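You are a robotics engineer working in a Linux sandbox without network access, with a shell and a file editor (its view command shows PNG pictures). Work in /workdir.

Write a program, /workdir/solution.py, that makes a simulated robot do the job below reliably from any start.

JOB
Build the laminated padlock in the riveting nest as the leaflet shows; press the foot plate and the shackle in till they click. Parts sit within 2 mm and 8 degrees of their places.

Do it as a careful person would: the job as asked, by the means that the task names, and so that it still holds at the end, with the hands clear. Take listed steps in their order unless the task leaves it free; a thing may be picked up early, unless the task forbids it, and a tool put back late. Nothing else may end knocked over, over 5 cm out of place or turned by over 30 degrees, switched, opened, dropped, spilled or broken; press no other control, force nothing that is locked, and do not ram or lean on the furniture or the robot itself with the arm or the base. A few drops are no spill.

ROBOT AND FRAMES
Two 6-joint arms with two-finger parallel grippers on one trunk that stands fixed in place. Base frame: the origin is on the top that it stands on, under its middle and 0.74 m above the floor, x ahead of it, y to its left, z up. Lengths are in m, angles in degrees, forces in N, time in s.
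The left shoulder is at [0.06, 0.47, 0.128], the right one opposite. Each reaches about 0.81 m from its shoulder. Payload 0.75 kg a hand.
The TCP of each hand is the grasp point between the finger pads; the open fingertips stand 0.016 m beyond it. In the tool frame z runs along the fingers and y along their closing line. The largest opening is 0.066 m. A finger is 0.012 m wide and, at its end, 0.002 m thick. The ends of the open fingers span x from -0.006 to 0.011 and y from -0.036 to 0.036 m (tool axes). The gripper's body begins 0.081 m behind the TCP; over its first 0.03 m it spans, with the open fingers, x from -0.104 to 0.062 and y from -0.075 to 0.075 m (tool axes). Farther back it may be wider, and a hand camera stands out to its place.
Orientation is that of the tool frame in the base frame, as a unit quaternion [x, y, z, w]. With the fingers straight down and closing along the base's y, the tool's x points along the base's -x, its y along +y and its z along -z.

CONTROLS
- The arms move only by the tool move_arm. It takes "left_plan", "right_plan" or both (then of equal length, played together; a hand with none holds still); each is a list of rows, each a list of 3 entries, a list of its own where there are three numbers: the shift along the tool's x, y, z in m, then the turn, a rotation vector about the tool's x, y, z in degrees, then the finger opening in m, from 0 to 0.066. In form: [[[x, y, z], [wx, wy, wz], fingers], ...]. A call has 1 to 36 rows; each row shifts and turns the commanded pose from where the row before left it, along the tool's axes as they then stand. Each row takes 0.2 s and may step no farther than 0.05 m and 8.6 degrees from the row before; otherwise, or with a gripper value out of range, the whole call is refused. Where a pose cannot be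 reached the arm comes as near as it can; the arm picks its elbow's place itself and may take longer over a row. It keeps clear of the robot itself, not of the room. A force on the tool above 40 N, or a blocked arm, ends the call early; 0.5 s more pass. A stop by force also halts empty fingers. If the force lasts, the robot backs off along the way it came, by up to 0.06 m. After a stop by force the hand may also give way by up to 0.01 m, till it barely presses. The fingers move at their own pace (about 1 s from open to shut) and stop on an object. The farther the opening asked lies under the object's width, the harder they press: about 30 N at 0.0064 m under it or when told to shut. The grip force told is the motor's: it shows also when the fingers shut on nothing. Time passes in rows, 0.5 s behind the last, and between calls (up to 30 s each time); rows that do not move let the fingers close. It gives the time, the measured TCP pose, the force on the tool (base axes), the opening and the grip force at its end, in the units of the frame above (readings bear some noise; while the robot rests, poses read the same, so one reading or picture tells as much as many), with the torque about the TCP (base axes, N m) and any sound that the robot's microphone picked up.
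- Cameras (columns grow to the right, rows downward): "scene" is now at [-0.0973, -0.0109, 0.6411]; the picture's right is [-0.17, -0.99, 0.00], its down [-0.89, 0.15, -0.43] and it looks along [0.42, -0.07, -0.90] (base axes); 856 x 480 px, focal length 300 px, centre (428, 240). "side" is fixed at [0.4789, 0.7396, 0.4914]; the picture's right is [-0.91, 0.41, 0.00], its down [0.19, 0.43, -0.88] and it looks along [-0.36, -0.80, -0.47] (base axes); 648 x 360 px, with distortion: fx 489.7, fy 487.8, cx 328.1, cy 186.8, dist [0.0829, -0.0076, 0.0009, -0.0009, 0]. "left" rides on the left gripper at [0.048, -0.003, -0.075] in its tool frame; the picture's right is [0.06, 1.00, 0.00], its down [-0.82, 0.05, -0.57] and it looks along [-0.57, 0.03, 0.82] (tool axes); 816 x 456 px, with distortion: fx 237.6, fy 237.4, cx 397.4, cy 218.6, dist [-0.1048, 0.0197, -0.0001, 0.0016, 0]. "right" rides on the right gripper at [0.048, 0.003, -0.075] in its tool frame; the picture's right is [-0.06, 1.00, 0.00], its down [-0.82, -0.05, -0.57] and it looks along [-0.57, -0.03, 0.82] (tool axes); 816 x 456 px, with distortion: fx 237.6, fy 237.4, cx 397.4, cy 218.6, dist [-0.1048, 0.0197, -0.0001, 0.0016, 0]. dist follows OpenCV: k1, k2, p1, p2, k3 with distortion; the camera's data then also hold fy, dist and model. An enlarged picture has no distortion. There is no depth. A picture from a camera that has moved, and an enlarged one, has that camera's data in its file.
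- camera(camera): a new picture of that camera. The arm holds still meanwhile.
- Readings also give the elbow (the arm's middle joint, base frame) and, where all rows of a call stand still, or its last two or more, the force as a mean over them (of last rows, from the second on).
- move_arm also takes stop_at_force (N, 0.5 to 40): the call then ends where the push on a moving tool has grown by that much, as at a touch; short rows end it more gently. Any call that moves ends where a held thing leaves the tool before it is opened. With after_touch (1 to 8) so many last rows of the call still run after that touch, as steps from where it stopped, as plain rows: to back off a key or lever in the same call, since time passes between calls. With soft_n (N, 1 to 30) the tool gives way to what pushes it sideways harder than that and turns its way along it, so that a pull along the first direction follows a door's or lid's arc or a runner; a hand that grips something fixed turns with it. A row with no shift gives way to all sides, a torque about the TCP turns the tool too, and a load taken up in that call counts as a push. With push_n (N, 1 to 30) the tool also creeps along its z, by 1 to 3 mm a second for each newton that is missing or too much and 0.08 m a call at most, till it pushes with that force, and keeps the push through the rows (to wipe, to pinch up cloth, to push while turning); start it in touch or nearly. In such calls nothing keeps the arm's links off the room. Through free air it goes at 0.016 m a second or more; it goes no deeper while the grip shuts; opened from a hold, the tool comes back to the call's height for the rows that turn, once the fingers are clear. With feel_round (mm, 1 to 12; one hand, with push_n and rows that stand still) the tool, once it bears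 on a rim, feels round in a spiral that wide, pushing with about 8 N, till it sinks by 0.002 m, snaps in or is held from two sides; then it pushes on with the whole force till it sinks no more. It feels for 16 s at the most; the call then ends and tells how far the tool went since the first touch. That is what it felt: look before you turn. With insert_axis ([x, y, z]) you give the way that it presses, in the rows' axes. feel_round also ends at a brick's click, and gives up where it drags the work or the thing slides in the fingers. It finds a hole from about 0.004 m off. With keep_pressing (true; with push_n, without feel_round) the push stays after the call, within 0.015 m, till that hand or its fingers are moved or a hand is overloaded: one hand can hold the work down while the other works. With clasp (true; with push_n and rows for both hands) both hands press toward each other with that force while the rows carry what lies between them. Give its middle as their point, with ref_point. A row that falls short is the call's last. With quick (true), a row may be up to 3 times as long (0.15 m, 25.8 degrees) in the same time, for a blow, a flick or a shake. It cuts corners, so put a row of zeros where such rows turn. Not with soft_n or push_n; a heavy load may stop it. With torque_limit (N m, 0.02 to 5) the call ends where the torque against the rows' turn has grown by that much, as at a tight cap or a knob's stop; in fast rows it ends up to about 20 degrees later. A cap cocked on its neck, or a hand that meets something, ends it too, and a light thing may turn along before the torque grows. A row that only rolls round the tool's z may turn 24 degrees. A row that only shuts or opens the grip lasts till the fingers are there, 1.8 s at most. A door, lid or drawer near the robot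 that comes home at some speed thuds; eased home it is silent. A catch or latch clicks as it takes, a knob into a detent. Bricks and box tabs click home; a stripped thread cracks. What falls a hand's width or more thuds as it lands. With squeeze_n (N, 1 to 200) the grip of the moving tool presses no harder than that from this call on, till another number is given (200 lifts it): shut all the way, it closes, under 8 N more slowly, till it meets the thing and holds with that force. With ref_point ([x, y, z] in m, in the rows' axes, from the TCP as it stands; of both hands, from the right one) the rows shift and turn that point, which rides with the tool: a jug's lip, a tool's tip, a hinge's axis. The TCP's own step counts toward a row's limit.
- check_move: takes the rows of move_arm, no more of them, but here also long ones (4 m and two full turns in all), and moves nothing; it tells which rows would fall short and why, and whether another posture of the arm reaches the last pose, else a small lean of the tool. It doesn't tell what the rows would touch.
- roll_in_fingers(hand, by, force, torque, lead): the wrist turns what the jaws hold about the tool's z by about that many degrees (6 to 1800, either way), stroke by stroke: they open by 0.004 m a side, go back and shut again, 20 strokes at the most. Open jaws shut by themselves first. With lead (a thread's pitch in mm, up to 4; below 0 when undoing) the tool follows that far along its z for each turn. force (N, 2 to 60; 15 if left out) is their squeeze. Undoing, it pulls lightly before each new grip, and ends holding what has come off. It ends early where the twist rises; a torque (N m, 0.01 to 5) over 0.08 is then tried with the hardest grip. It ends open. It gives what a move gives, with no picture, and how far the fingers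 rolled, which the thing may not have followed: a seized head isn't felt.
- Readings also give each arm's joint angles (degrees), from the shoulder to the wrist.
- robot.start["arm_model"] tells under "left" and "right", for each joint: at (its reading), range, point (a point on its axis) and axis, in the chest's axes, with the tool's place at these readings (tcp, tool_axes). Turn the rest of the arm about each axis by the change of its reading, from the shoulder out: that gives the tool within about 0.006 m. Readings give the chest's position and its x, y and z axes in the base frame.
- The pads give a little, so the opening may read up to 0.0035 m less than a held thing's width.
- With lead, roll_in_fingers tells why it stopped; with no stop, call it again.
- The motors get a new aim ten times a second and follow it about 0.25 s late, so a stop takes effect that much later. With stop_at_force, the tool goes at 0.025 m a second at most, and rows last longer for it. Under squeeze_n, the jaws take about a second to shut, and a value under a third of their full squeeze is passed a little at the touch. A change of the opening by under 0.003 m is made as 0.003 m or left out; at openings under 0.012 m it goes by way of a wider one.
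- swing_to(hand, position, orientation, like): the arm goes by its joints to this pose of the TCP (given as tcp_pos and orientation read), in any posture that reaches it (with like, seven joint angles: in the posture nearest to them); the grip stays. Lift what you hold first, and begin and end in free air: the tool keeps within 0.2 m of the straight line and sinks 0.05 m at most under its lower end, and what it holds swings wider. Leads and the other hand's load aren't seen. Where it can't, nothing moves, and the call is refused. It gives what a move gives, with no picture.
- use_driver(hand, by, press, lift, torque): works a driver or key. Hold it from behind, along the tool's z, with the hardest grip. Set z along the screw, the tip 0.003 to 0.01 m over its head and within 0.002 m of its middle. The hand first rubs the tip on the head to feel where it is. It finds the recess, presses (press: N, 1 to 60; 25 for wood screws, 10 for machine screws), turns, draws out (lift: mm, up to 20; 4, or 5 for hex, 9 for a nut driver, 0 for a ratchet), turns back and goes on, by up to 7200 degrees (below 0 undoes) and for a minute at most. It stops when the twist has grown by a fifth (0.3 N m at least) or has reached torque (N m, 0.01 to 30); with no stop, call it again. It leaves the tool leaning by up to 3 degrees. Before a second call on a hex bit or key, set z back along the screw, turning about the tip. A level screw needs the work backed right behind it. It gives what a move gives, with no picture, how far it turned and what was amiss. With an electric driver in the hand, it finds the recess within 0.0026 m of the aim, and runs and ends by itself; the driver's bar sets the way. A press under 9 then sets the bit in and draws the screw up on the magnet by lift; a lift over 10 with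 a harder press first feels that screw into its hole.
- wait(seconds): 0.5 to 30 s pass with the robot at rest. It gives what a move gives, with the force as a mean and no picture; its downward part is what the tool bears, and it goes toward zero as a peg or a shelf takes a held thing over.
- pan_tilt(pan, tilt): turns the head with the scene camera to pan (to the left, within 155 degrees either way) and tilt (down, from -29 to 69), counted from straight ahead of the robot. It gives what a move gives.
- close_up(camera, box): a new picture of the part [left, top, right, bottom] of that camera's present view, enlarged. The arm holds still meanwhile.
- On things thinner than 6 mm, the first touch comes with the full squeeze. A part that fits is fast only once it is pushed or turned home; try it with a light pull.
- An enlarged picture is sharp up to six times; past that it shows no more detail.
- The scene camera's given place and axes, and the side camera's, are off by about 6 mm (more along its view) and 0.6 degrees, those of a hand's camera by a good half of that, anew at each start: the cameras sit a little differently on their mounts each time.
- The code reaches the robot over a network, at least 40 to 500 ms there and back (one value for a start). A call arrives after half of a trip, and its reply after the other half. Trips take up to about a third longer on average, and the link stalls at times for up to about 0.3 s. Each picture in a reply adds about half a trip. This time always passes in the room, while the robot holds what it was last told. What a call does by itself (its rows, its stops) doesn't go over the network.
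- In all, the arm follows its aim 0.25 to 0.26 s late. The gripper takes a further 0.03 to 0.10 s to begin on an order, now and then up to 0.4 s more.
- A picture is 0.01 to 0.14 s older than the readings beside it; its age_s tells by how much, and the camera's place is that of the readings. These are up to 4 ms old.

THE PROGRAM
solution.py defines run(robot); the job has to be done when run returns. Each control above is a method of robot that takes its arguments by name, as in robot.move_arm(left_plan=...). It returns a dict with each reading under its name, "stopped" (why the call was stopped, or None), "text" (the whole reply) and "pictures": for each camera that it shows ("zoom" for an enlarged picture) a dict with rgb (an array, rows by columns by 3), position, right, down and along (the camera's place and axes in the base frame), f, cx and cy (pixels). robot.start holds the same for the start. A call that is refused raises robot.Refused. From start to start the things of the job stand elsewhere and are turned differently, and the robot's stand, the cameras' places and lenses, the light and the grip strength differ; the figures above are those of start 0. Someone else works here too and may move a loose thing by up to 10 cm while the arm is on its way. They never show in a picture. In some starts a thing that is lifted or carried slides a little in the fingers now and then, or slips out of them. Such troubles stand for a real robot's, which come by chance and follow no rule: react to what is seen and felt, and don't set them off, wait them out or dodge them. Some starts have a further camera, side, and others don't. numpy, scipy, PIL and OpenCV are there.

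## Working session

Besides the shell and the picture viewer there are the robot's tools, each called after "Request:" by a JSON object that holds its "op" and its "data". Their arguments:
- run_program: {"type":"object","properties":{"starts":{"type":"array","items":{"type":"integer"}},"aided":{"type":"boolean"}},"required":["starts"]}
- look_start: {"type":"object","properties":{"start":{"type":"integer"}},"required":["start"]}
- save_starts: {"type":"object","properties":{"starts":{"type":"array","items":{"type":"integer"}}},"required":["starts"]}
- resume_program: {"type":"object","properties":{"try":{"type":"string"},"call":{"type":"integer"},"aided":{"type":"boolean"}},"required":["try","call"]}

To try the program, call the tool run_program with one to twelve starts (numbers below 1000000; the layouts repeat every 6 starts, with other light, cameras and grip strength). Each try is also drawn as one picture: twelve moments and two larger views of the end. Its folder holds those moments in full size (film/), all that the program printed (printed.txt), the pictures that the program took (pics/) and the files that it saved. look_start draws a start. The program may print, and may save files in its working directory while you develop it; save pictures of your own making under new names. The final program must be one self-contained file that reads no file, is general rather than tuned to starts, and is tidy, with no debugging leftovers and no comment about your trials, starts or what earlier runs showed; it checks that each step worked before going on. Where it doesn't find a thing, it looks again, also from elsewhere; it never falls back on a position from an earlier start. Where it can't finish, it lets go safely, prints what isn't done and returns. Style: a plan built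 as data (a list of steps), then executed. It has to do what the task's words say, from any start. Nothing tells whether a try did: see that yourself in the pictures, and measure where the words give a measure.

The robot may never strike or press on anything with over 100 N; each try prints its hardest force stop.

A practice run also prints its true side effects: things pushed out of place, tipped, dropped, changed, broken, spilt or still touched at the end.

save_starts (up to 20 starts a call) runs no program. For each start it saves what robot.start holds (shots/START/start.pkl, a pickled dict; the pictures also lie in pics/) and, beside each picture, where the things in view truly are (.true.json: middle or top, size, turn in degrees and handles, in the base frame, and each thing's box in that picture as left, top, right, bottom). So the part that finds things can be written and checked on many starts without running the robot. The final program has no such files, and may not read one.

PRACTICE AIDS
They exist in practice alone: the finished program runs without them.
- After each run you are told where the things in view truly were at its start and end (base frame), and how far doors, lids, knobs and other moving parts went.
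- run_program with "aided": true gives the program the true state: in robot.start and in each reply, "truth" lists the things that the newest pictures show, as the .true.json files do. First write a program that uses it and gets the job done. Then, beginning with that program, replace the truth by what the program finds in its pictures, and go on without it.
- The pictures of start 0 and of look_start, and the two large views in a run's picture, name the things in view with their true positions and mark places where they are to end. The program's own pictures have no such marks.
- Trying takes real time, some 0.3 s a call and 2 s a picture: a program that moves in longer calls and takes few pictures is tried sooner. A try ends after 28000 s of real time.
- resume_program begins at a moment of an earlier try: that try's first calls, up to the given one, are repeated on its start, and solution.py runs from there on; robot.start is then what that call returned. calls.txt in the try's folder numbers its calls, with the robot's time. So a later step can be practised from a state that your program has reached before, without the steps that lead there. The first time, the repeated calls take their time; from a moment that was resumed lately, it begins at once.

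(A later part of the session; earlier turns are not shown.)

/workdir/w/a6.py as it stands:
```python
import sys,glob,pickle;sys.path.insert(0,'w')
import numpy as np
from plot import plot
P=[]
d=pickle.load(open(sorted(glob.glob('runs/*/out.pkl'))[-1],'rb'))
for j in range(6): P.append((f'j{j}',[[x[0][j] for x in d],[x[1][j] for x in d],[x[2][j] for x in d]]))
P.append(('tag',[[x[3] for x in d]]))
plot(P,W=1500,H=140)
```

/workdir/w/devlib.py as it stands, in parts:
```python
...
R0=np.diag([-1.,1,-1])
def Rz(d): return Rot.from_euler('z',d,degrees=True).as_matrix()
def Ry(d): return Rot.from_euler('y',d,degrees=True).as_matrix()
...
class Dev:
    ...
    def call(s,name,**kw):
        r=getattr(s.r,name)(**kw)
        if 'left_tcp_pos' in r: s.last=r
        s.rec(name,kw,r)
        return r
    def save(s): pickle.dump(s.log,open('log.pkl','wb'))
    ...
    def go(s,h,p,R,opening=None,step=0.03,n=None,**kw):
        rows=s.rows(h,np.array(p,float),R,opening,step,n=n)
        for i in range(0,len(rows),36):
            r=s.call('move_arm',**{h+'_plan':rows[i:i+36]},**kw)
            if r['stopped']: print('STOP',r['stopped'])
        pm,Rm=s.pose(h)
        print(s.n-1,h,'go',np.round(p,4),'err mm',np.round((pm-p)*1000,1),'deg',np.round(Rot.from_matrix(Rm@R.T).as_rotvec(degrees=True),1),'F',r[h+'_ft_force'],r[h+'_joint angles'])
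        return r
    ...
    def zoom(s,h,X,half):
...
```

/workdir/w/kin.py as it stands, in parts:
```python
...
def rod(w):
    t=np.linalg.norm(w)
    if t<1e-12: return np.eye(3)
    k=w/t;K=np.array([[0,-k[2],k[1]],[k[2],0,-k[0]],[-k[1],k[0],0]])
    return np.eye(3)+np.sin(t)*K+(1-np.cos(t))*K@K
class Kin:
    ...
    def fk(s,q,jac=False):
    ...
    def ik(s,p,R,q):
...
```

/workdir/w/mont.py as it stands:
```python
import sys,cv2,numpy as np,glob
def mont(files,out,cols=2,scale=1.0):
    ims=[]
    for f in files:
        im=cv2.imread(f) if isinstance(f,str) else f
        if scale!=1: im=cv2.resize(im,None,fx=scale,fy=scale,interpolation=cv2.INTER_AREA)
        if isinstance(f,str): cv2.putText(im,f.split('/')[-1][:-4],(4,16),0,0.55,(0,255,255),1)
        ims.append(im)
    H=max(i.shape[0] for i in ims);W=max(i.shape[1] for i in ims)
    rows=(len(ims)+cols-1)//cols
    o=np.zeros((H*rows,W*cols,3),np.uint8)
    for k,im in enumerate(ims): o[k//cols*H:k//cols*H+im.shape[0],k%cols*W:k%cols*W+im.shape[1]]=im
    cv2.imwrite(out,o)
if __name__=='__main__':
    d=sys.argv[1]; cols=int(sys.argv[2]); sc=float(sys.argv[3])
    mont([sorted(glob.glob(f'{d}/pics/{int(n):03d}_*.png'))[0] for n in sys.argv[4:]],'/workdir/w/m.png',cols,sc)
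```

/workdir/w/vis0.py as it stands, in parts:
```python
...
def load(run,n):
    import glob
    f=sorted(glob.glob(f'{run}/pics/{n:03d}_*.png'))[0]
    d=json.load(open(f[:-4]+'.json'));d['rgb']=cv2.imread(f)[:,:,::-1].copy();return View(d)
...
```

Request:
{"op": "run_program", "data": {"starts": [0]}}

```text
start 0: the program ran to its end; ended at 257 s after 258 calls; force stops 0; side effects: none; picture: runs/006_start0/film.png
truly, at the start (base frame, m): padlock bumper middle [0.198, 0.227, 0.006], turned 78.0 degrees; bore plate middle [0.025, -0.305, 0.02], turned 175.0 degrees; bore plate middle [0.034, -0.244, 0.02], turned 170.0 degrees; bore plate middle [0.043, -0.182, 0.02], turned 173.0 degrees; bore plate middle [0.052, -0.121, 0.02], turned 169.0 degrees; latch plate middle [0.26, -0.254, 0.02], turned -167.0 degrees; latch plate middle [0.25, -0.193, 0.02], turned -172.0 degrees; latch plate middle [0.24, -0.132, 0.02], turned -169.0 degrees; shackle plate middle [0.229, -0.071, 0.02], turned -173.0 degrees; shackle plate middle [0.219, -0.01, 0.02], turned -167.0 degrees; padlock core middle [0.198, 0.064, 0.011], turned 108.0 degrees; padlock cam middle [0.106, 0.221, 0.006], turned 103.0 degrees; locking dog middle [0.159, 0.305, 0.006], turned 73.0 degrees; locking dog middle [0.028, 0.297, 0.006], turned 61.0 degrees; riveted foot plate middle [0.304, 0.237, 0.022], turned 111.0 degrees; padlock shackle middle [0.025, 0.144, 0.043], turned 77.0 degrees
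truly, at the end (base frame, m): padlock bumper middle [0.198, 0.227, 0.006], turned 78.0 degrees; bore plate middle [0.025, -0.305, 0.02], turned 175.0 degrees; bore plate middle [0.034, -0.244, 0.02], turned 170.0 degrees; bore plate middle [0.043, -0.182, 0.02], turned 173.0 degrees; bore plate middle [0.052, -0.121, 0.02], turned 169.0 degrees; latch plate middle [0.26, -0.254, 0.02], turned -167.0 degrees; latch plate middle [0.25, -0.193, 0.02], turned -172.0 degrees; latch plate middle [0.24, -0.132, 0.02], turned -169.0 degrees; shackle plate middle [0.229, -0.071, 0.02], turned -173.0 degrees; shackle plate middle [0.219, -0.01, 0.02], turned -167.0 degrees; padlock core middle [0.198, 0.064, 0.011], turned 108.0 degrees; padlock cam middle [0.106, 0.221, 0.006], turned 103.0 degrees; locking dog middle [0.159, 0.305, 0.006], turned 73.0 degrees; locking dog middle [0.028, 0.297, 0.006], turned 61.0 degrees; riveted foot plate middle [0.304, 0.237, 0.022], turned 111.0 degrees; padlock shackle middle [0.025, 0.144, 0.043], turned 77.0 degrees
1 left go [0.3  0.35 0.25] err mm [ 3.5 -1.1  0.9] deg [-0.2 -0.1  0. ] F [7.1, -3.8, 2.7] [26.3, -16.5, 0.0, 103.0, 0.1, 93.4, 26.3]
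2 right go [0.128 0.012 0.16 ] err mm [ 0.5 -3.9 -2.1] deg [-0.1 -0.7 -0.2] F [-2.4, -13.9, -1.9] [82.1, 25.6, 0.0, 67.3, -0.7, 87.1, -7.7]
```

```bash
cd /workdir; python3 w/a6.py
```

```text
(no output)
```

View /workdir/w/p.png

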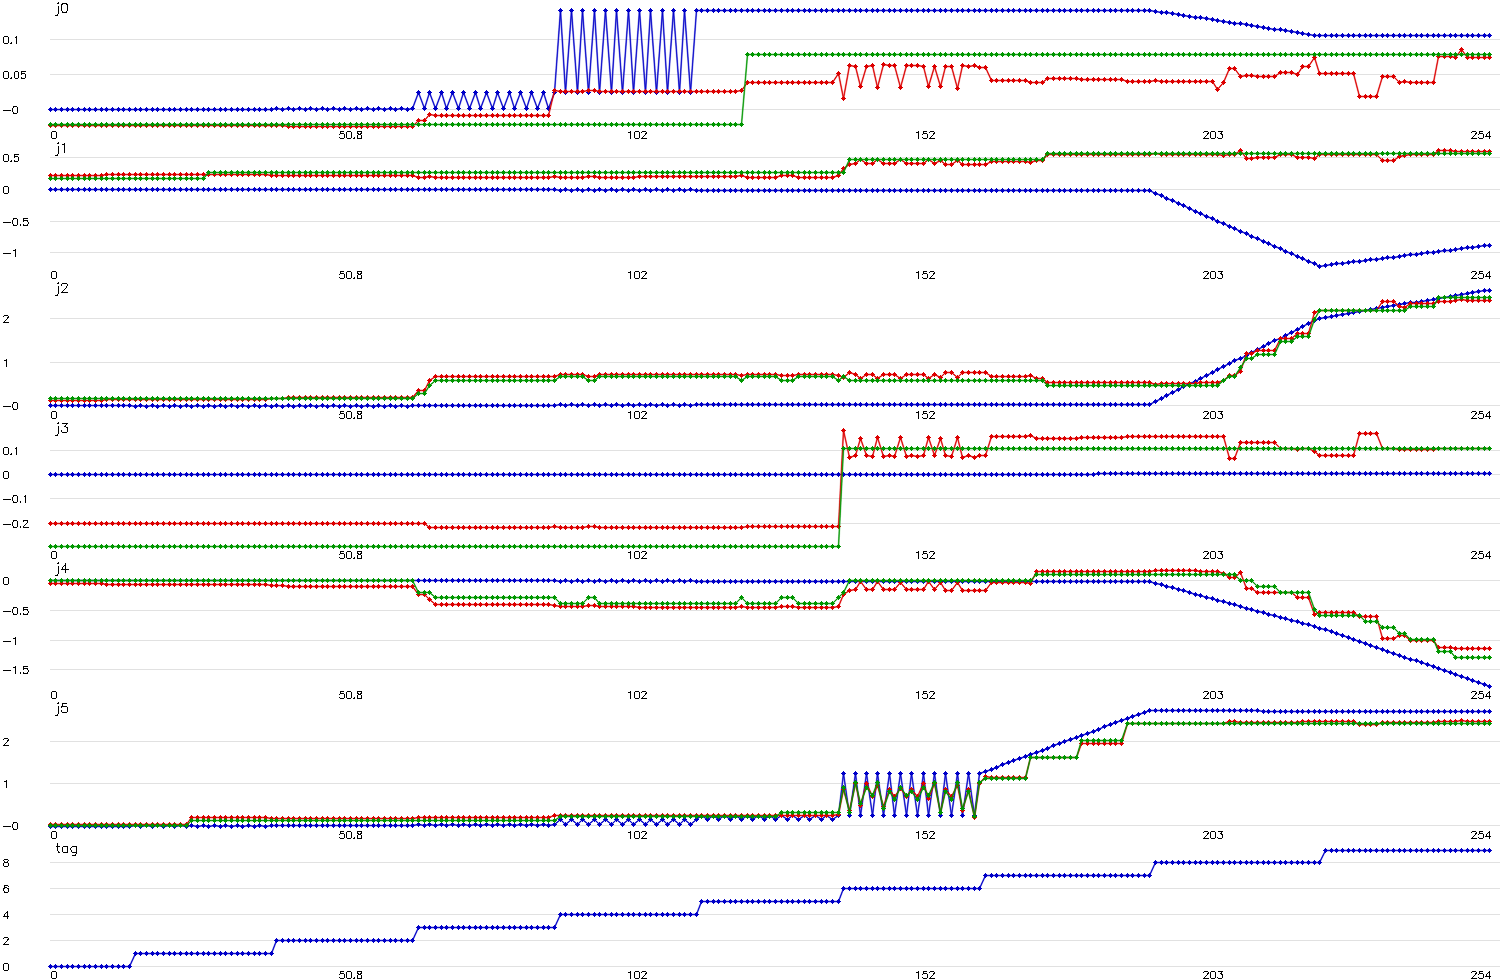

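```bash
cd /workdir
cat > w/e5.py <<'EOF'
def run(robot):
    D=Dev(robot)
    try:
        T={}
        for t in robot.start['truth']: T.setdefault(t['name'],[]).append(t)
        D.go('right',[0.3,-0.35,0.25],R0)
        h='left'
        for name,yaw in [('padlock core',-72),('padlock cam',-77),('locking dog',-17),('padlock bumper',-60),('riveted foot plate',-50)]:
            t=T[name][0]; X=np.array(t['centre'])
            R=Rz(yaw)@R0@Ry(-55)
            P=np.array([X[0],X[1],0.05])+Rz(yaw)@[0.0,0,0]
            D.go(h,P+[0,0,0.1],R)
            D.go(h,P,R)
            r=D.call('camera',camera=h)
            D.zoom(h,X,max(t['size'])*0.3+0.018)
            D.go(h,P+[0,0,0.1],R)
    finally: D.save()
EOF
sed -i "s/print(s.n-1,'zoom'.*/pass/" w/devlib.py
sed -i 's/R=Rz(yaw)@R0@Ry(-55)/R=Rz(yaw+180)@R0@Ry(-55) if False else Rz(yaw)@R0@Ry(-55)/' w/e5.py
cat w/devlib.py w/e5.py > solution.py; python3 -c "
exec(open('w/devlib.py').read())
R=Rz(-72)@R0@Ry(-55);print(R@[0.048,0,-0.075],R[:,2],R@[-0.57,0,0.82])
R=Rz(-72)@R0@Ry(30);print(R@[0.048,0,-0.075],R[:,2],R@[-0.57,0,0.82])"
```

```text
[-0.02749265  0.08461366  0.00369893] [ 0.2531319  -0.77905989 -0.57357644] [ 0.30859773 -0.94976617 -0.00341601]
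[-0.00125746  0.00387006  0.08895191] [-0.1545085   0.47552826 -0.8660254 ] [ 0.02584448 -0.07954112 -0.99514083]
```

Request:
{"op": "run_program", "data": {"starts": [0], "aided": true}}

```text
start 0: the program crashed; ended at 15 s after 10 calls; force stops 0; side effects: none; picture: runs/007_start0/film.png
truly, at the start (base frame, m): padlock bumper middle [0.198, 0.227, 0.006], turned 78.0 degrees; bore plate middle [0.025, -0.305, 0.02], turned 175.0 degrees; bore plate middle [0.034, -0.244, 0.02], turned 170.0 degrees; bore plate middle [0.043, -0.182, 0.02], turned 173.0 degrees; bore plate middle [0.052, -0.121, 0.02], turned 169.0 degrees; latch plate middle [0.26, -0.254, 0.02], turned -167.0 degrees; latch plate middle [0.25, -0.193, 0.02], turned -172.0 degrees; latch plate middle [0.24, -0.132, 0.02], turned -169.0 degrees; shackle plate middle [0.229, -0.071, 0.02], turned -173.0 degrees; shackle plate middle [0.219, -0.01, 0.02], turned -167.0 degrees; padlock core middle [0.198, 0.064, 0.011], turned 108.0 degrees; padlock cam middle [0.106, 0.221, 0.006], turned 103.0 degrees; locking dog middle [0.159, 0.305, 0.006], turned 73.0 degrees; locking dog middle [0.028, 0.297, 0.006], turned 61.0 degrees; riveted foot plate middle [0.304, 0.237, 0.022], turned 111.0 degrees; padlock shackle middle [0.025, 0.144, 0.043], turned 77.0 degrees
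truly, at the end (base frame, m): padlock bumper middle [0.198, 0.227, 0.006], turned 78.0 degrees; bore plate middle [0.025, -0.305, 0.02], turned 175.0 degrees; bore plate middle [0.034, -0.244, 0.02], turned 170.0 degrees; bore plate middle [0.043, -0.182, 0.02], turned 173.0 degrees; bore plate middle [0.052, -0.121, 0.02], turned 169.0 degrees; latch plate middle [0.26, -0.254, 0.02], turned -167.0 degrees; latch plate middle [0.25, -0.193, 0.02], turned -172.0 degrees; latch plate middle [0.24, -0.132, 0.02], turned -169.0 degrees; shackle plate middle [0.229, -0.071, 0.02], turned -173.0 degrees; shackle plate middle [0.219, -0.01, 0.02], turned -167.0 degrees; padlock core middle [0.198, 0.064, 0.011], turned 108.0 degrees; padlock cam middle [0.106, 0.221, 0.006], turned 103.0 degrees; locking dog middle [0.159, 0.305, 0.006], turned 73.0 degrees; locking dog middle [0.028, 0.297, 0.006], turned 61.0 degrees; riveted foot plate middle [0.304, 0.237, 0.022], turned 111.0 degrees; padlock shackle middle [0.025, 0.144, 0.043], turned 77.0 degrees
1 right go [ 0.3  -0.35  0.25] err mm [ 2.  -0.4 -0.9] deg [ 0.6 -0.2 -0.3] F [6.9, 3.8, 3.3] [26.0, -17.0, 0.0, 103.9, 0.4, 92.8, 26.4]
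2 left go [0.198 0.064 0.15 ] err mm [ 1.3 -0.3 -0. ] deg [ 0.3 -0.8  0.3] F [0.0, -0.6, 4.9] [71.1, -7.9, 0.0, 132.1, -1.7, 0.8, 0.6]
3 left go [0.198 0.064 0.05 ] err mm [-2.  -0.6  3.1] deg [-0.4 -0.1 -0.5] F [0.8, -1.5, 5.2] [70.9, 7.8, 0.0, 138.9, -3.5, -22.0, 2.3]
6 left go [0.198 0.064 0.15 ] err mm [ -0.5   2.  -21.6] deg [1.6 0.4 0.4] F [1.7, 0.1, -5.8] [71.0, -5.6, 0.0, 133.6, -14.4, -1.5, 13.9]
7 left go [0.106 0.221 0.15 ] err mm [ 18.2 -24.1   4. ] deg [-1.4  0.1  0.2] F [1.1, -9.1, 0.4] [76.4, -42.4, 0.0, 157.1, 3.2, 9.0, -3.1]
8 left go [0.106 0.221 0.05 ] err mm [ 12.9 -15.5  71.6] deg [-1.2  0.1 -0.2] F [0.8, 0.4, 5.4] [77.4, -39.8, 0.0, 162.8, 4.9, 0.9, -4.5]
Traceback (most recent call last):
  File "solution.py", line 70, in run
    D.zoom(h,X,max(t['size'])*0.3+0.018)
    ~~~~~~^^^^^^^^^^^^^^^^^^^^^^^^^^^^^^
  File "solution.py", line 53, in zoom
    r=s.call('close_up',camera=h,box=[u-hw*1.79,v-hw,u+hw*1.79,v+hw])
  File "solution.py", line 17, in call
    r=getattr(s.r,name)(**kw)
Refused: -221.7762931481243 is not a number from 0 to 456
```

```bash
cd /workdir; python3 w/mont.py runs/007_start0 2 1 $(ls runs/007_start0/pics | grep zoom.png | cut -c1-3)
```

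```text
(no output)
```

View /workdir/w/m.png

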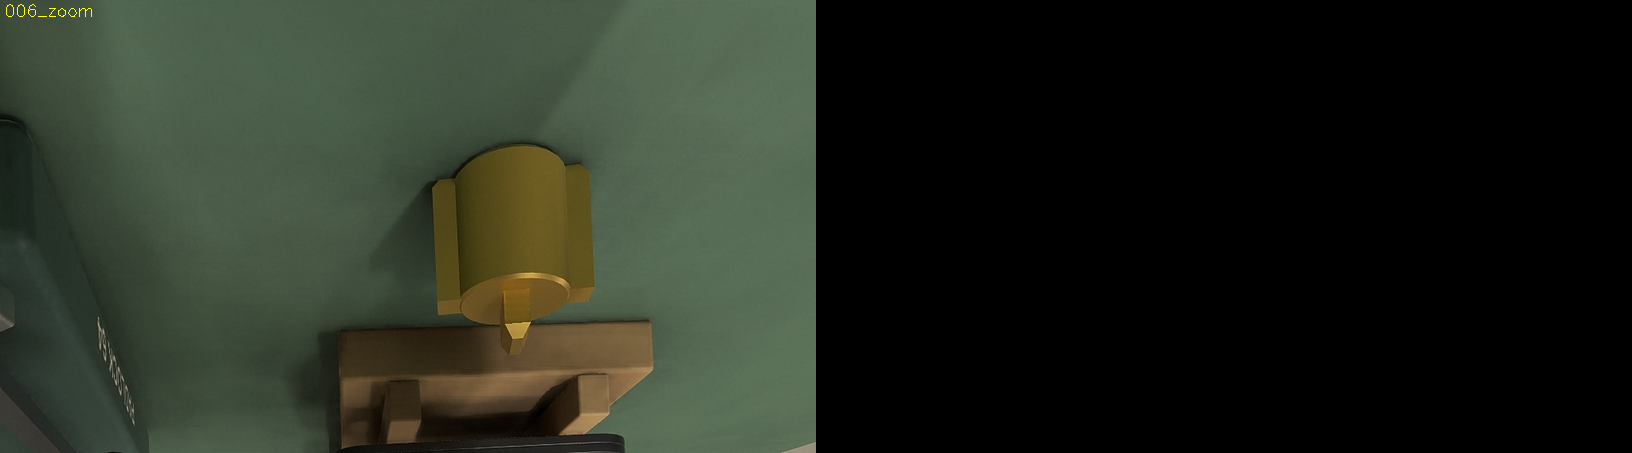

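```bash
cd /workdir; cat > w/e5.py <<'EOF'
def run(robot):
    D=Dev(robot)
    try:
        T={}
        for t in robot.start['truth']: T.setdefault(t['name'],[]).append(t)
        D.go('left',[0.33,0.45,0.3],R0)
        h='right'
        for name,yaw in [('padlock cam',75),('locking dog',75),('padlock bumper',70),('riveted foot plate',87)]:
            t=T[name][-1]; X=np.array(t['centre'])
            R=Rz(yaw)@R0@Ry(-58)
            P=np.array([X[0],X[1],0.055 if name[0]!='r' else 0.07])+Rz(yaw)@[0.0,0,0]
            D.go(h,P+[0,0,0.1],R)
            D.go(h,P,R)
            D.zoom(h,X,max(t['size'])*0.3+0.014)
            D.go(h,P+[0,0,0.1],R)
    finally: D.save()
EOF
cat w/devlib.py w/e5.py > solution.py
```

```text
(no output)
```

Request:
{"op": "run_program", "data": {"starts": [1], "aided": true}}

```text
start 1: the program crashed; ended at 8 s after 4 calls; force stops 0; side effects: none; picture: runs/008_start1/film.png
truly, at the start (base frame, m): padlock bumper middle [0.308, 0.133, 0.006], turned 97.0 degrees; bore plate middle [0.099, -0.313, 0.02], turned -151.0 degrees; bore plate middle [0.072, -0.258, 0.02], turned -156.0 degrees; bore plate middle [0.045, -0.202, 0.02], turned -153.0 degrees; bore plate middle [0.018, -0.146, 0.02], turned -157.0 degrees; latch plate middle [0.214, -0.29, 0.02], turned -172.0 degrees; latch plate middle [0.209, -0.228, 0.02], turned -177.0 degrees; latch plate middle [0.203, -0.166, 0.02], turned -174.0 degrees; shackle plate middle [0.198, -0.105, 0.02], turned -178.0 degrees; shackle plate middle [0.193, -0.043, 0.02], turned -172.0 degrees; padlock core middle [0.09, 0.154, 0.011], turned 92.0 degrees; padlock cam middle [0.212, 0.156, 0.006], turned 120.0 degrees; locking dog middle [0.078, 0.263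, 0.006], turned 59.0 degrees; locking dog middle [0.193, 0.227, 0.006], turned 75.0 degrees; riveted foot plate middle [0.15, 0.253, 0.022], turned 87.0 degrees; padlock shackle middle [-0.002, 0.246, 0.043], turned 111.0 degrees
truly, at the end (base frame, m): padlock bumper middle [0.308, 0.133, 0.006], turned 97.0 degrees; bore plate middle [0.099, -0.313, 0.02], turned -151.0 degrees; bore plate middle [0.072, -0.258, 0.02], turned -156.0 degrees; bore plate middle [0.045, -0.202, 0.02], turned -153.0 degrees; bore plate middle [0.018, -0.146, 0.02], turned -157.0 degrees; latch plate middle [0.214, -0.29, 0.02], turned -172.0 degrees; latch plate middle [0.209, -0.228, 0.02], turned -177.0 degrees; latch plate middle [0.203, -0.166, 0.02], turned -174.0 degrees; shackle plate middle [0.198, -0.105, 0.02], turned -178.0 degrees; shackle plate middle [0.193, -0.043, 0.02], turned -172.0 degrees; padlock core middle [0.09, 0.154, 0.011], turned 92.0 degrees; padlock cam middle [0.212, 0.156, 0.006], turned 120.0 degrees; locking dog middle [0.078, 0.263, 0.006], turned 59.0 degrees; locking dog middle [0.193, 0.227, 0.006], turned 75.0 degrees; riveted foot plate middle [0.15, 0.253, 0.022], turned 87.0 degrees; padlock shackle middle [-0.002, 0.246, 0.043], turned 111.0 degrees
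1 left go [0.33 0.45 0.3 ] err mm [ 1.2  0.4 -2.8] deg [-0.1  0.6  0.1] F [3.1, 0.0, -1.5] [4.0, -14.8, 0.0, 92.5, 0.2, 102.9, 4.1]
2 right go [0.212 0.156 0.155] err mm [ 0.3 -3.6  0. ] deg [-0.8 -0.1 -0.5] F [-0.9, -10.2, 1.0] [76.9, 27.5, 0.0, 82.6, -10.0, 12.9, 10.7]
3 right go [0.212 0.156 0.055] err mm [-0.5  5.8 28.8] deg [0.6 0.1 0.8] F [-1.4, -0.5, 2.2] [76.7, 34.9, 0.0, 85.5, -36.7, 1.3, 37.4]
Traceback (most recent call last):
  File "solution.py", line 69, in run
    D.zoom(h,X,max(t['size'])*0.3+0.014)
    ~~~~~~^^^^^^^^^^^^^^^^^^^^^^^^^^^^^^
  File "solution.py", line 53, in zoom
    r=s.call('close_up',camera=h,box=[u-hw*1.79,v-hw,u+hw*1.79,v+hw])
  File "solution.py", line 17, in call
    r=getattr(s.r,name)(**kw)
Refused: -53.552315157698224 is not a number from 0 to 456
```

```bash
cd /workdir; python3 w/mont.py runs/008_start1 2 1 $(ls runs/008_start1/pics | grep zoom.png | cut -c1-3)
```

```text
Traceback (most recent call last):
  File "/workdir/w/mont.py", line 16, in <module>
    mont([sorted(glob.glob(f'{d}/pics/{int(n):03d}_*.png'))[0] for n in sys.argv[4:]],'/workdir/w/m.png',cols,sc)
    ~~~~^^^^^^^^^^^^^^^^^^^^^^^^^^^^^^^^^^^^^^^^^^^^^^^^^^^^^^^^^^^^^^^^^^^^^^^^^^^^^^^^^^^^^^^^^^^^^^^^^^^^^^^^^
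  File "/workdir/w/mont.py", line 9, in mont
    H=max(i.shape[0] for i in ims);W=max(i.shape[1] for i in ims)
ValueError: max() iterable argument is empty
```

View /workdir/w/m.png

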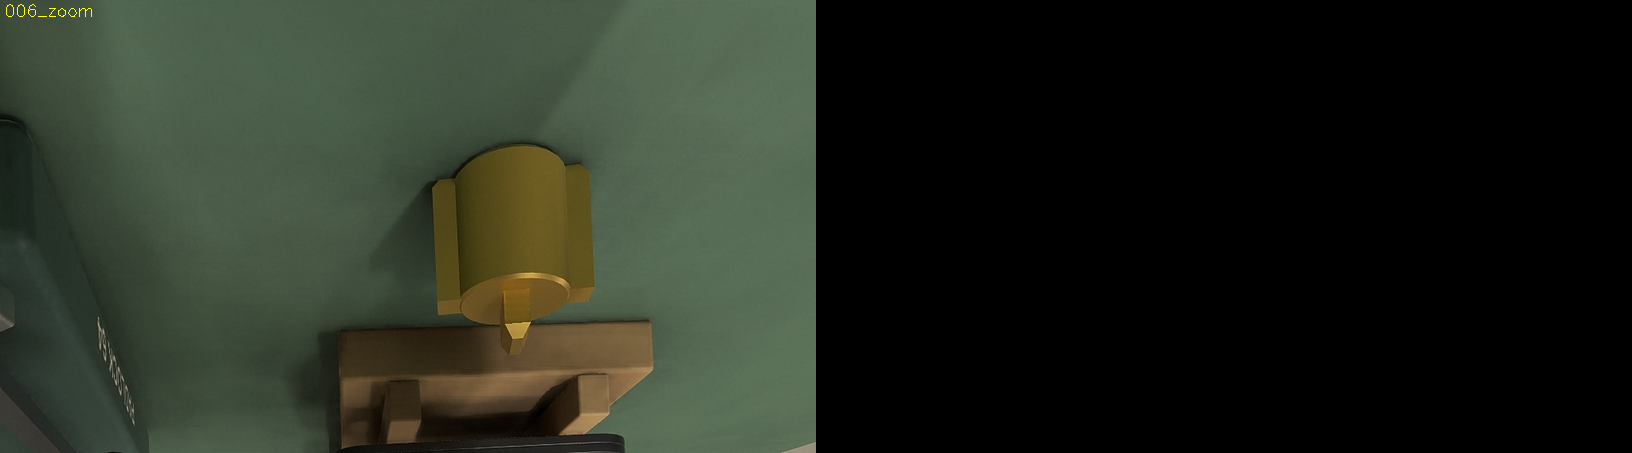

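```bash
cd /workdir; sed -i 's/Ry(-58)/Ry(-36)/; s/0.055 if name\[0\]!=.r. else 0.07\])+Rz(yaw)@\[0.0,0,0\]/0.04 if name[0]!="r" else 0.065])+Rz(yaw)@[-0.045,0,0]/' w/e5.py; cat w/devlib.py w/e5.py > solution.py
```

```text
(no output)
```

Request:
{"op": "run_program", "data": {"starts": [1], "aided": true}}

```text
start 1: the program ran to its end; ended at 23 s after 17 calls; force stops 0; side effects: none; picture: runs/009_start1/film.png
truly, at the start (base frame, m): padlock bumper middle [0.308, 0.133, 0.006], turned 97.0 degrees; bore plate middle [0.099, -0.313, 0.02], turned -151.0 degrees; bore plate middle [0.072, -0.258, 0.02], turned -156.0 degrees; bore plate middle [0.045, -0.202, 0.02], turned -153.0 degrees; bore plate middle [0.018, -0.146, 0.02], turned -157.0 degrees; latch plate middle [0.214, -0.29, 0.02], turned -172.0 degrees; latch plate middle [0.209, -0.228, 0.02], turned -177.0 degrees; latch plate middle [0.203, -0.166, 0.02], turned -174.0 degrees; shackle plate middle [0.198, -0.105, 0.02], turned -178.0 degrees; shackle plate middle [0.193, -0.043, 0.02], turned -172.0 degrees; padlock core middle [0.09, 0.154, 0.011], turned 92.0 degrees; padlock cam middle [0.212, 0.156, 0.006], turned 120.0 degrees; locking dog middle [0.078, 0.263, 0.006], turned 59.0 degrees; locking dog middle [0.193, 0.227, 0.006], turned 75.0 degrees; riveted foot plate middle [0.15, 0.253, 0.022], turned 87.0 degrees; padlock shackle middle [-0.002, 0.246, 0.043], turned 111.0 degrees
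truly, at the end (base frame, m): padlock bumper middle [0.308, 0.133, 0.006], turned 97.0 degrees; bore plate middle [0.099, -0.313, 0.02], turned -151.0 degrees; bore plate middle [0.072, -0.258, 0.02], turned -156.0 degrees; bore plate middle [0.045, -0.202, 0.02], turned -153.0 degrees; bore plate middle [0.018, -0.146, 0.02], turned -157.0 degrees; latch plate middle [0.214, -0.29, 0.02], turned -172.0 degrees; latch plate middle [0.209, -0.228, 0.02], turned -177.0 degrees; latch plate middle [0.203, -0.166, 0.02], turned -174.0 degrees; shackle plate middle [0.198, -0.105, 0.02], turned -178.0 degrees; shackle plate middle [0.193, -0.043, 0.02], turned -172.0 degrees; padlock core middle [0.09, 0.154, 0.011], turned 92.0 degrees; padlock cam middle [0.212, 0.156, 0.006], turned 120.0 degrees; locking dog middle [0.078, 0.263, 0.006], turned 59.0 degrees; locking dog middle [0.193, 0.227, 0.006], turned 75.0 degrees; riveted foot plate middle [0.15, 0.253, 0.022], turned 87.0 degrees; padlock shackle middle [-0.002, 0.246, 0.043], turned 111.0 degrees
1 left go [0.33 0.45 0.3 ] err mm [ 1.2 -0.2 -2.8] deg [-0.1  0.6  0.1] F [2.9, 0.0, -1.6] [4.1, -14.8, 0.0, 92.5, 0.2, 102.9, 4.2]
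2 right go [0.2004 0.1125 0.14  ] err mm [ 0.7 -2.5  1.6] deg [-0.3 -0.4 -0.4] F [-1.5, -8.5, 0.7] [76.9, 26.6, 0.0, 76.1, -2.7, 41.6, 3.5]
3 right go [0.2004 0.1125 0.04  ] err mm [-0.1  4.3  5.4] deg [ 0.5 -0.1  0.1] F [0.7, 0.6, 3.3] [76.8, 34.2, 0.0, 83.0, -1.9, 26.4, 3.1]
5 right go [0.2004 0.1125 0.14  ] err mm [ -1.2  -2.4 -24. ] deg [-1.7  0.3  0.2] F [0.5, 1.4, -5.5] [76.8, 28.5, 0.0, 77.3, -1.4, 40.0, 2.3]
6 right go [0.1814 0.1835 0.14  ] err mm [ 0.2 -1.2 19.2] deg [ 1.1 -0.  -0.1] F [-3.1, -16.8, -3.8] [80.3, 41.5, 0.0, 47.5, -3.8, 54.1, 6.6]
7 right go [0.1814 0.1835 0.04  ] err mm [2.8 4.  4.9] deg [ 0.6 -0.3  0.1] F [0.2, 2.5, 3.9] [80.3, 47.5, 0.0, 58.2, -5.2, 37.8, 8.2]
9 right go [0.1814 0.1835 0.14  ] err mm [  0.5  -1.2 -26.6] deg [-2.1  0.3 -0.4] F [0.8, 2.6, -4.9] [80.5, 44.7, 0.0, 49.2, -4.4, 52.4, 7.4]
10 right go [0.2926 0.0907 0.14  ] err mm [ 0.9 -0.   6.4] deg [ 0.5  0.2 -0. ] F [6.5, 15.0, 0.7] [66.6, 28.3, 0.0, 72.6, 3.4, 42.9, -5.0]
11 right go [0.2926 0.0907 0.04  ] err mm [ 1.1  2.2 18.3] deg [ 1.6 -0.2 -0.2] F [-0.1, 0.4, 3.3] [66.7, 33.8, 0.0, 81.4, 4.9, 27.4, -6.8]
13 right go [0.2926 0.0907 0.14  ] err mm [ -2.2  -1.  -23.3] deg [-1.4  0.6  0.2] F [1.1, 1.9, -6.7] [67.0, 30.2, 0.0, 74.5, 2.9, 41.0, -4.9]
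14 right go [0.1476 0.2081 0.165 ] err mm [-3.3  0.7 21.7] deg [ 1.1 -1.   0.3] F [-2.1, -14.4, -2.8] [82.3, 53.3, 0.0, 19.9, 2.4, 69.6, -5.4]
15 right go [0.1476 0.2081 0.065 ] err mm [1.3 1.  1.4] deg [ 0.4 -0.1 -0.2] F [0.4, 1.8, 3.5] [81.7, 50.8, 0.0, 47.7, 4.3, 45.4, -7.3]
17 right go [0.1476 0.2081 0.165 ] err mm [-0.1 -0.4 -6. ] deg [-0.3 -0.  -0.1] F [-3.0, -19.1, -4.3] [81.8, 51.6, 0.0, 28.0, 3.4, 64.9, -5.7]
```

```bash
cd /workdir; python3 w/mont.py runs/009_start1 2 1 $(ls runs/009_start1/pics | grep zoom.png | cut -c1-3)
```

```text
(no output)
```

View /workdir/w/m.png

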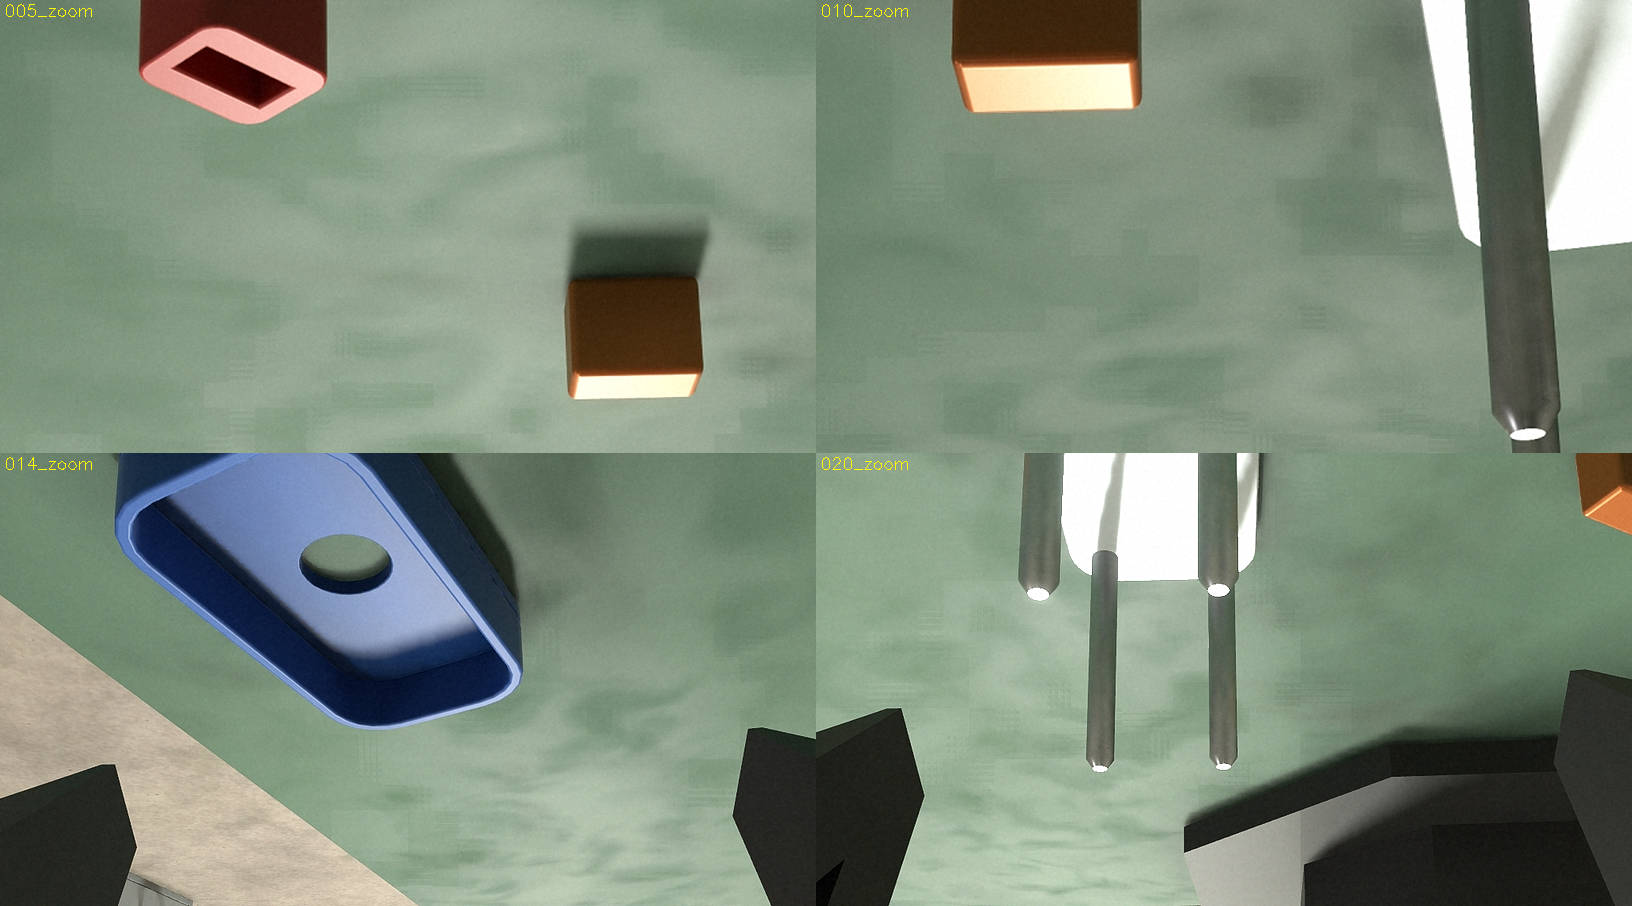

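```bash
cd /workdir
cat > w/a7.py <<'EOF'
import sys,glob,pickle;sys.path.insert(0,'w')
from kin import *
np.set_printoptions(precision=2,suppress=True,linewidth=200)
R0=np.diag([-1.,1,-1])
for s in (0,6):
    o=pickle.load(open(f'runs/005_start{s}/out.pkl','rb'));st=pickle.load(open(f'shots/{s}/start.pkl','rb'))
    K=Kin(st,'right');q0=K.ik(np.array([0.108,0.012,0.09]),rod(np.array([0,0,np.pi/2]))@R0,np.radians([84,28,76,0,75,-5]))
    for k in('dither','ramp'):
        e=np.array([x[2]-1000*K.fk(q0+np.radians(x[0]))[0] for x in o[(k,0)]]);print(k,e.mean(0),e.std(0))
        print(np.corrcoef(np.array([x[1]-x[0] for x in o[(k,0)]]).T)[[1,2,4]][:,[1,2,4]].ravel())
EOF
python3 w/a7.py
```

```text
dither [ -0.19  -2.84 -11.74] [0.68 0.8  2.11]
[ 1.    0.1  -0.47  0.1   1.   -0.68 -0.47 -0.68  1.  ]
ramp [ 1.92 -0.99 -2.46] [0.7  0.78 1.  ]
[ 1.   -0.61  0.49 -0.61  1.   -0.66  0.49 -0.66  1.  ]
dither [ -0.1   -3.26 -12.18] [0.47 0.65 1.28]
[ 1.   -0.26  0.1  -0.26  1.   -0.53  0.1  -0.53  1.  ]
ramp [ 1.8  -1.07 -2.24] [0.5  0.61 0.47]
[ 1.   -0.84  0.66 -0.84  1.   -0.63  0.66 -0.63  1.  ]
```

```bash
cd /workdir; cat > w/e6.py <<'EOF'
def run(robot):
    D=Dev(robot)
    try:
        D.go('right',[0.25,-0.35,0.25],R0)
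        D.go('left',[0.25,0.3,0.2],Rz(-90)@R0)
        for h,P,R in(('left',[0.2,0.14,0.08],Rz(-90)@R0),('right',[0.14,-0.16,0.08],Rz(90)@R0)):
            D.go(h,P,R)
            for w in(0.066,0.045,0.025,0.012,0.0):
                D.open[h]=w
                r=D.call('move_arm',**{h+'_plan':[[[0,0,0],[0,0,0],w]]*4})
                print(w,r[h+'_opening'],r[h+'_grip_force'])
                D.call('close_up',camera=h,box=[230,110,570,300])
        D.go('left',[0.2,0.14,0.12],Rz(-90)@R0,0.02)
        D.go('left',[0.22,0.02,0.15],Rz(0)@R0,0.02)
        D.go('right',[0.22,-0.2,0.13],Rz(90)@R0@Ry(-40),0.066)
        D.go('right',[0.22,-0.1,0.13],Rz(90)@R0@Ry(-40),0.066)
        D.zoom('right',[0.22,0.02,0.17],0.05)
        D.go('left',[0.22,0.03,0.15],Rz(-90)@R0,0.02)
        D.zoom('right',[0.22,0.03,0.17],0.05)
        D.call('camera',camera='right')
    finally: D.save()
EOF
cat w/devlib.py w/e6.py > solution.py
```

```text
(no output)
```

Request:
{"op": "run_program", "data": {"starts": [0]}}

```text
start 0: the program ran to its end; ended at 46 s after 32 calls; force stops 0; side effects: none; picture: runs/010_start0/film.png
truly, at the start (base frame, m): padlock bumper middle [0.198, 0.227, 0.006], turned 78.0 degrees; bore plate middle [0.025, -0.305, 0.02], turned 175.0 degrees; bore plate middle [0.034, -0.244, 0.02], turned 170.0 degrees; bore plate middle [0.043, -0.182, 0.02], turned 173.0 degrees; bore plate middle [0.052, -0.121, 0.02], turned 169.0 degrees; latch plate middle [0.26, -0.254, 0.02], turned -167.0 degrees; latch plate middle [0.25, -0.193, 0.02], turned -172.0 degrees; latch plate middle [0.24, -0.132, 0.02], turned -169.0 degrees; shackle plate middle [0.229, -0.071, 0.02], turned -173.0 degrees; shackle plate middle [0.219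, -0.01, 0.02], turned -167.0 degrees; padlock core middle [0.198, 0.064, 0.011], turned 108.0 degrees; padlock cam middle [0.106, 0.221, 0.006], turned 103.0 degrees; locking dog middle [0.159, 0.305, 0.006], turned 73.0 degrees; locking dog middle [0.028, 0.297, 0.006], turned 61.0 degrees; riveted foot plate middle [0.304, 0.237, 0.022], turned 111.0 degrees; padlock shackle middle [0.025, 0.144, 0.043], turned 77.0 degrees
truly, at the end (base frame, m): padlock bumper middle [0.198, 0.227, 0.006], turned 78.0 degrees; bore plate middle [0.025, -0.305, 0.02], turned 175.0 degrees; bore plate middle [0.034, -0.244, 0.02], turned 170.0 degrees; bore plate middle [0.043, -0.182, 0.02], turned 173.0 degrees; bore plate middle [0.052, -0.121, 0.02], turned 169.0 degrees; latch plate middle [0.26, -0.254, 0.02], turned -167.0 degrees; latch plate middle [0.25, -0.193, 0.02], turned -172.0 degrees; latch plate middle [0.24, -0.132, 0.02], turned -169.0 degrees; shackle plate middle [0.229, -0.071, 0.02], turned -173.0 degrees; shackle plate middle [0.219, -0.01, 0.02], turned -167.0 degrees; padlock core middle [0.198, 0.064, 0.011], turned 108.0 degrees; padlock cam middle [0.106, 0.221, 0.006], turned 103.0 degrees; locking dog middle [0.159, 0.305, 0.006], turned 73.0 degrees; locking dog middle [0.028, 0.297, 0.006], turned 61.0 degrees; riveted foot plate middle [0.304, 0.237, 0.022], turned 111.0 degrees; padlock shackle middle [0.025, 0.144, 0.043], turned 77.0 degrees
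1 right go [ 0.25 -0.35  0.25] err mm [ 1.6 -0.6  0.5] deg [ 0.7 -0.2 -0.2] F [5.2, 3.8, 3.6] [31.5, -25.5, 0.0, 110.5, 0.5, 94.4, 31.7]
2 left go [0.25 0.3  0.2 ] err mm [ 1.4 -1.3 -1.7] deg [0.6 0.1 0.6] F [5.8, -4.6, 3.8] [42.1, -18.7, 0.0, 115.0, -0.4, 84.1, -47.3]
3 left go [0.2  0.14 0.08] err mm [-2.3  3.4  1.4] deg [ 0.2 -0.5 -0.4] F [-2.6, 8.2, 0.3] [67.5, 5.7, 0.0, 112.0, -0.6, 62.3, -22.6]
0.066 0.0659 0.1
0.045 0.0449 0.2
0.025 0.025 0.0
0.012 0.0121 0.1
0.0 0.0 22.8
14 right go [ 0.14 -0.16  0.08] err mm [-1.1 -6.4  0.2] deg [-0.7 -0.2 -0.4] F [-1.8, -6.3, -0.4] [75.7, -0.7, 0.0, 120.5, -0.5, 60.9, -13.8]
0.066 0.0659 0.0
0.045 0.0449 0.0
0.025 0.025 0.0
0.012 0.0121 0.1
0.0 0.0 22.7
25 left go [0.2  0.14 0.12] err mm [-0.1  2.2 -9.3] deg [ 1.   0.3 -0. ] F [-0.1, -1.3, -5.7] [66.9, 4.3, 0.0, 107.7, -0.1, 69.0, -23.0]
26 left go [0.22 0.02 0.15] err mm [ 0.6  1.5 12.5] deg [-1.1 -0.5  0.2] F [-4.2, 13.5, -3.8] [70.3, 23.2, 0.0, 70.2, 0.0, 85.3, 70.5]
27 right go [ 0.22 -0.2   0.13] err mm [ 0.3  3.  -1. ] deg [-0.2 -0.   0.3] F [5.9, 6.3, -1.1] [42.0, -19.5, 0.0, 139.0, 46.1, 41.5, -78.7]
28 right go [ 0.22 -0.1   0.13] err mm [-3.8 -2.7 -0.9] deg [0.2 0.3 0.1] F [-3.4, -6.2, -1.7] [56.6, -6.3, 0.0, 126.6, 42.7, 32.1, -64.8]
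30 left go [0.22 0.03 0.15] err mm [17.6  1.7  1.4] deg [-0.1 -0.2  7. ] F [9.4, -10.7, 6.2] [68.0, 23.4, 0.0, 72.1, -0.3, 84.4, -14.9]
```

```bash
cd /workdir; ls runs/010_start0/pics | grep zoom.png | tr '\n' ' '; python3 w/mont.py runs/010_start0 2 1 $(ls runs/010_start0/pics | grep zoom.png | cut -c1-3 | sed -n '1p;3p;5p;6p;11p;12p')
```

```text
006_zoom.png 009_zoom.png 011_zoom.png 013_zoom.png 016_zoom.png 020_zoom.png 022_zoom.png 024_zoom.png 027_zoom.png 029_zoom.png 035_zoom.png 038_zoom.png 
```

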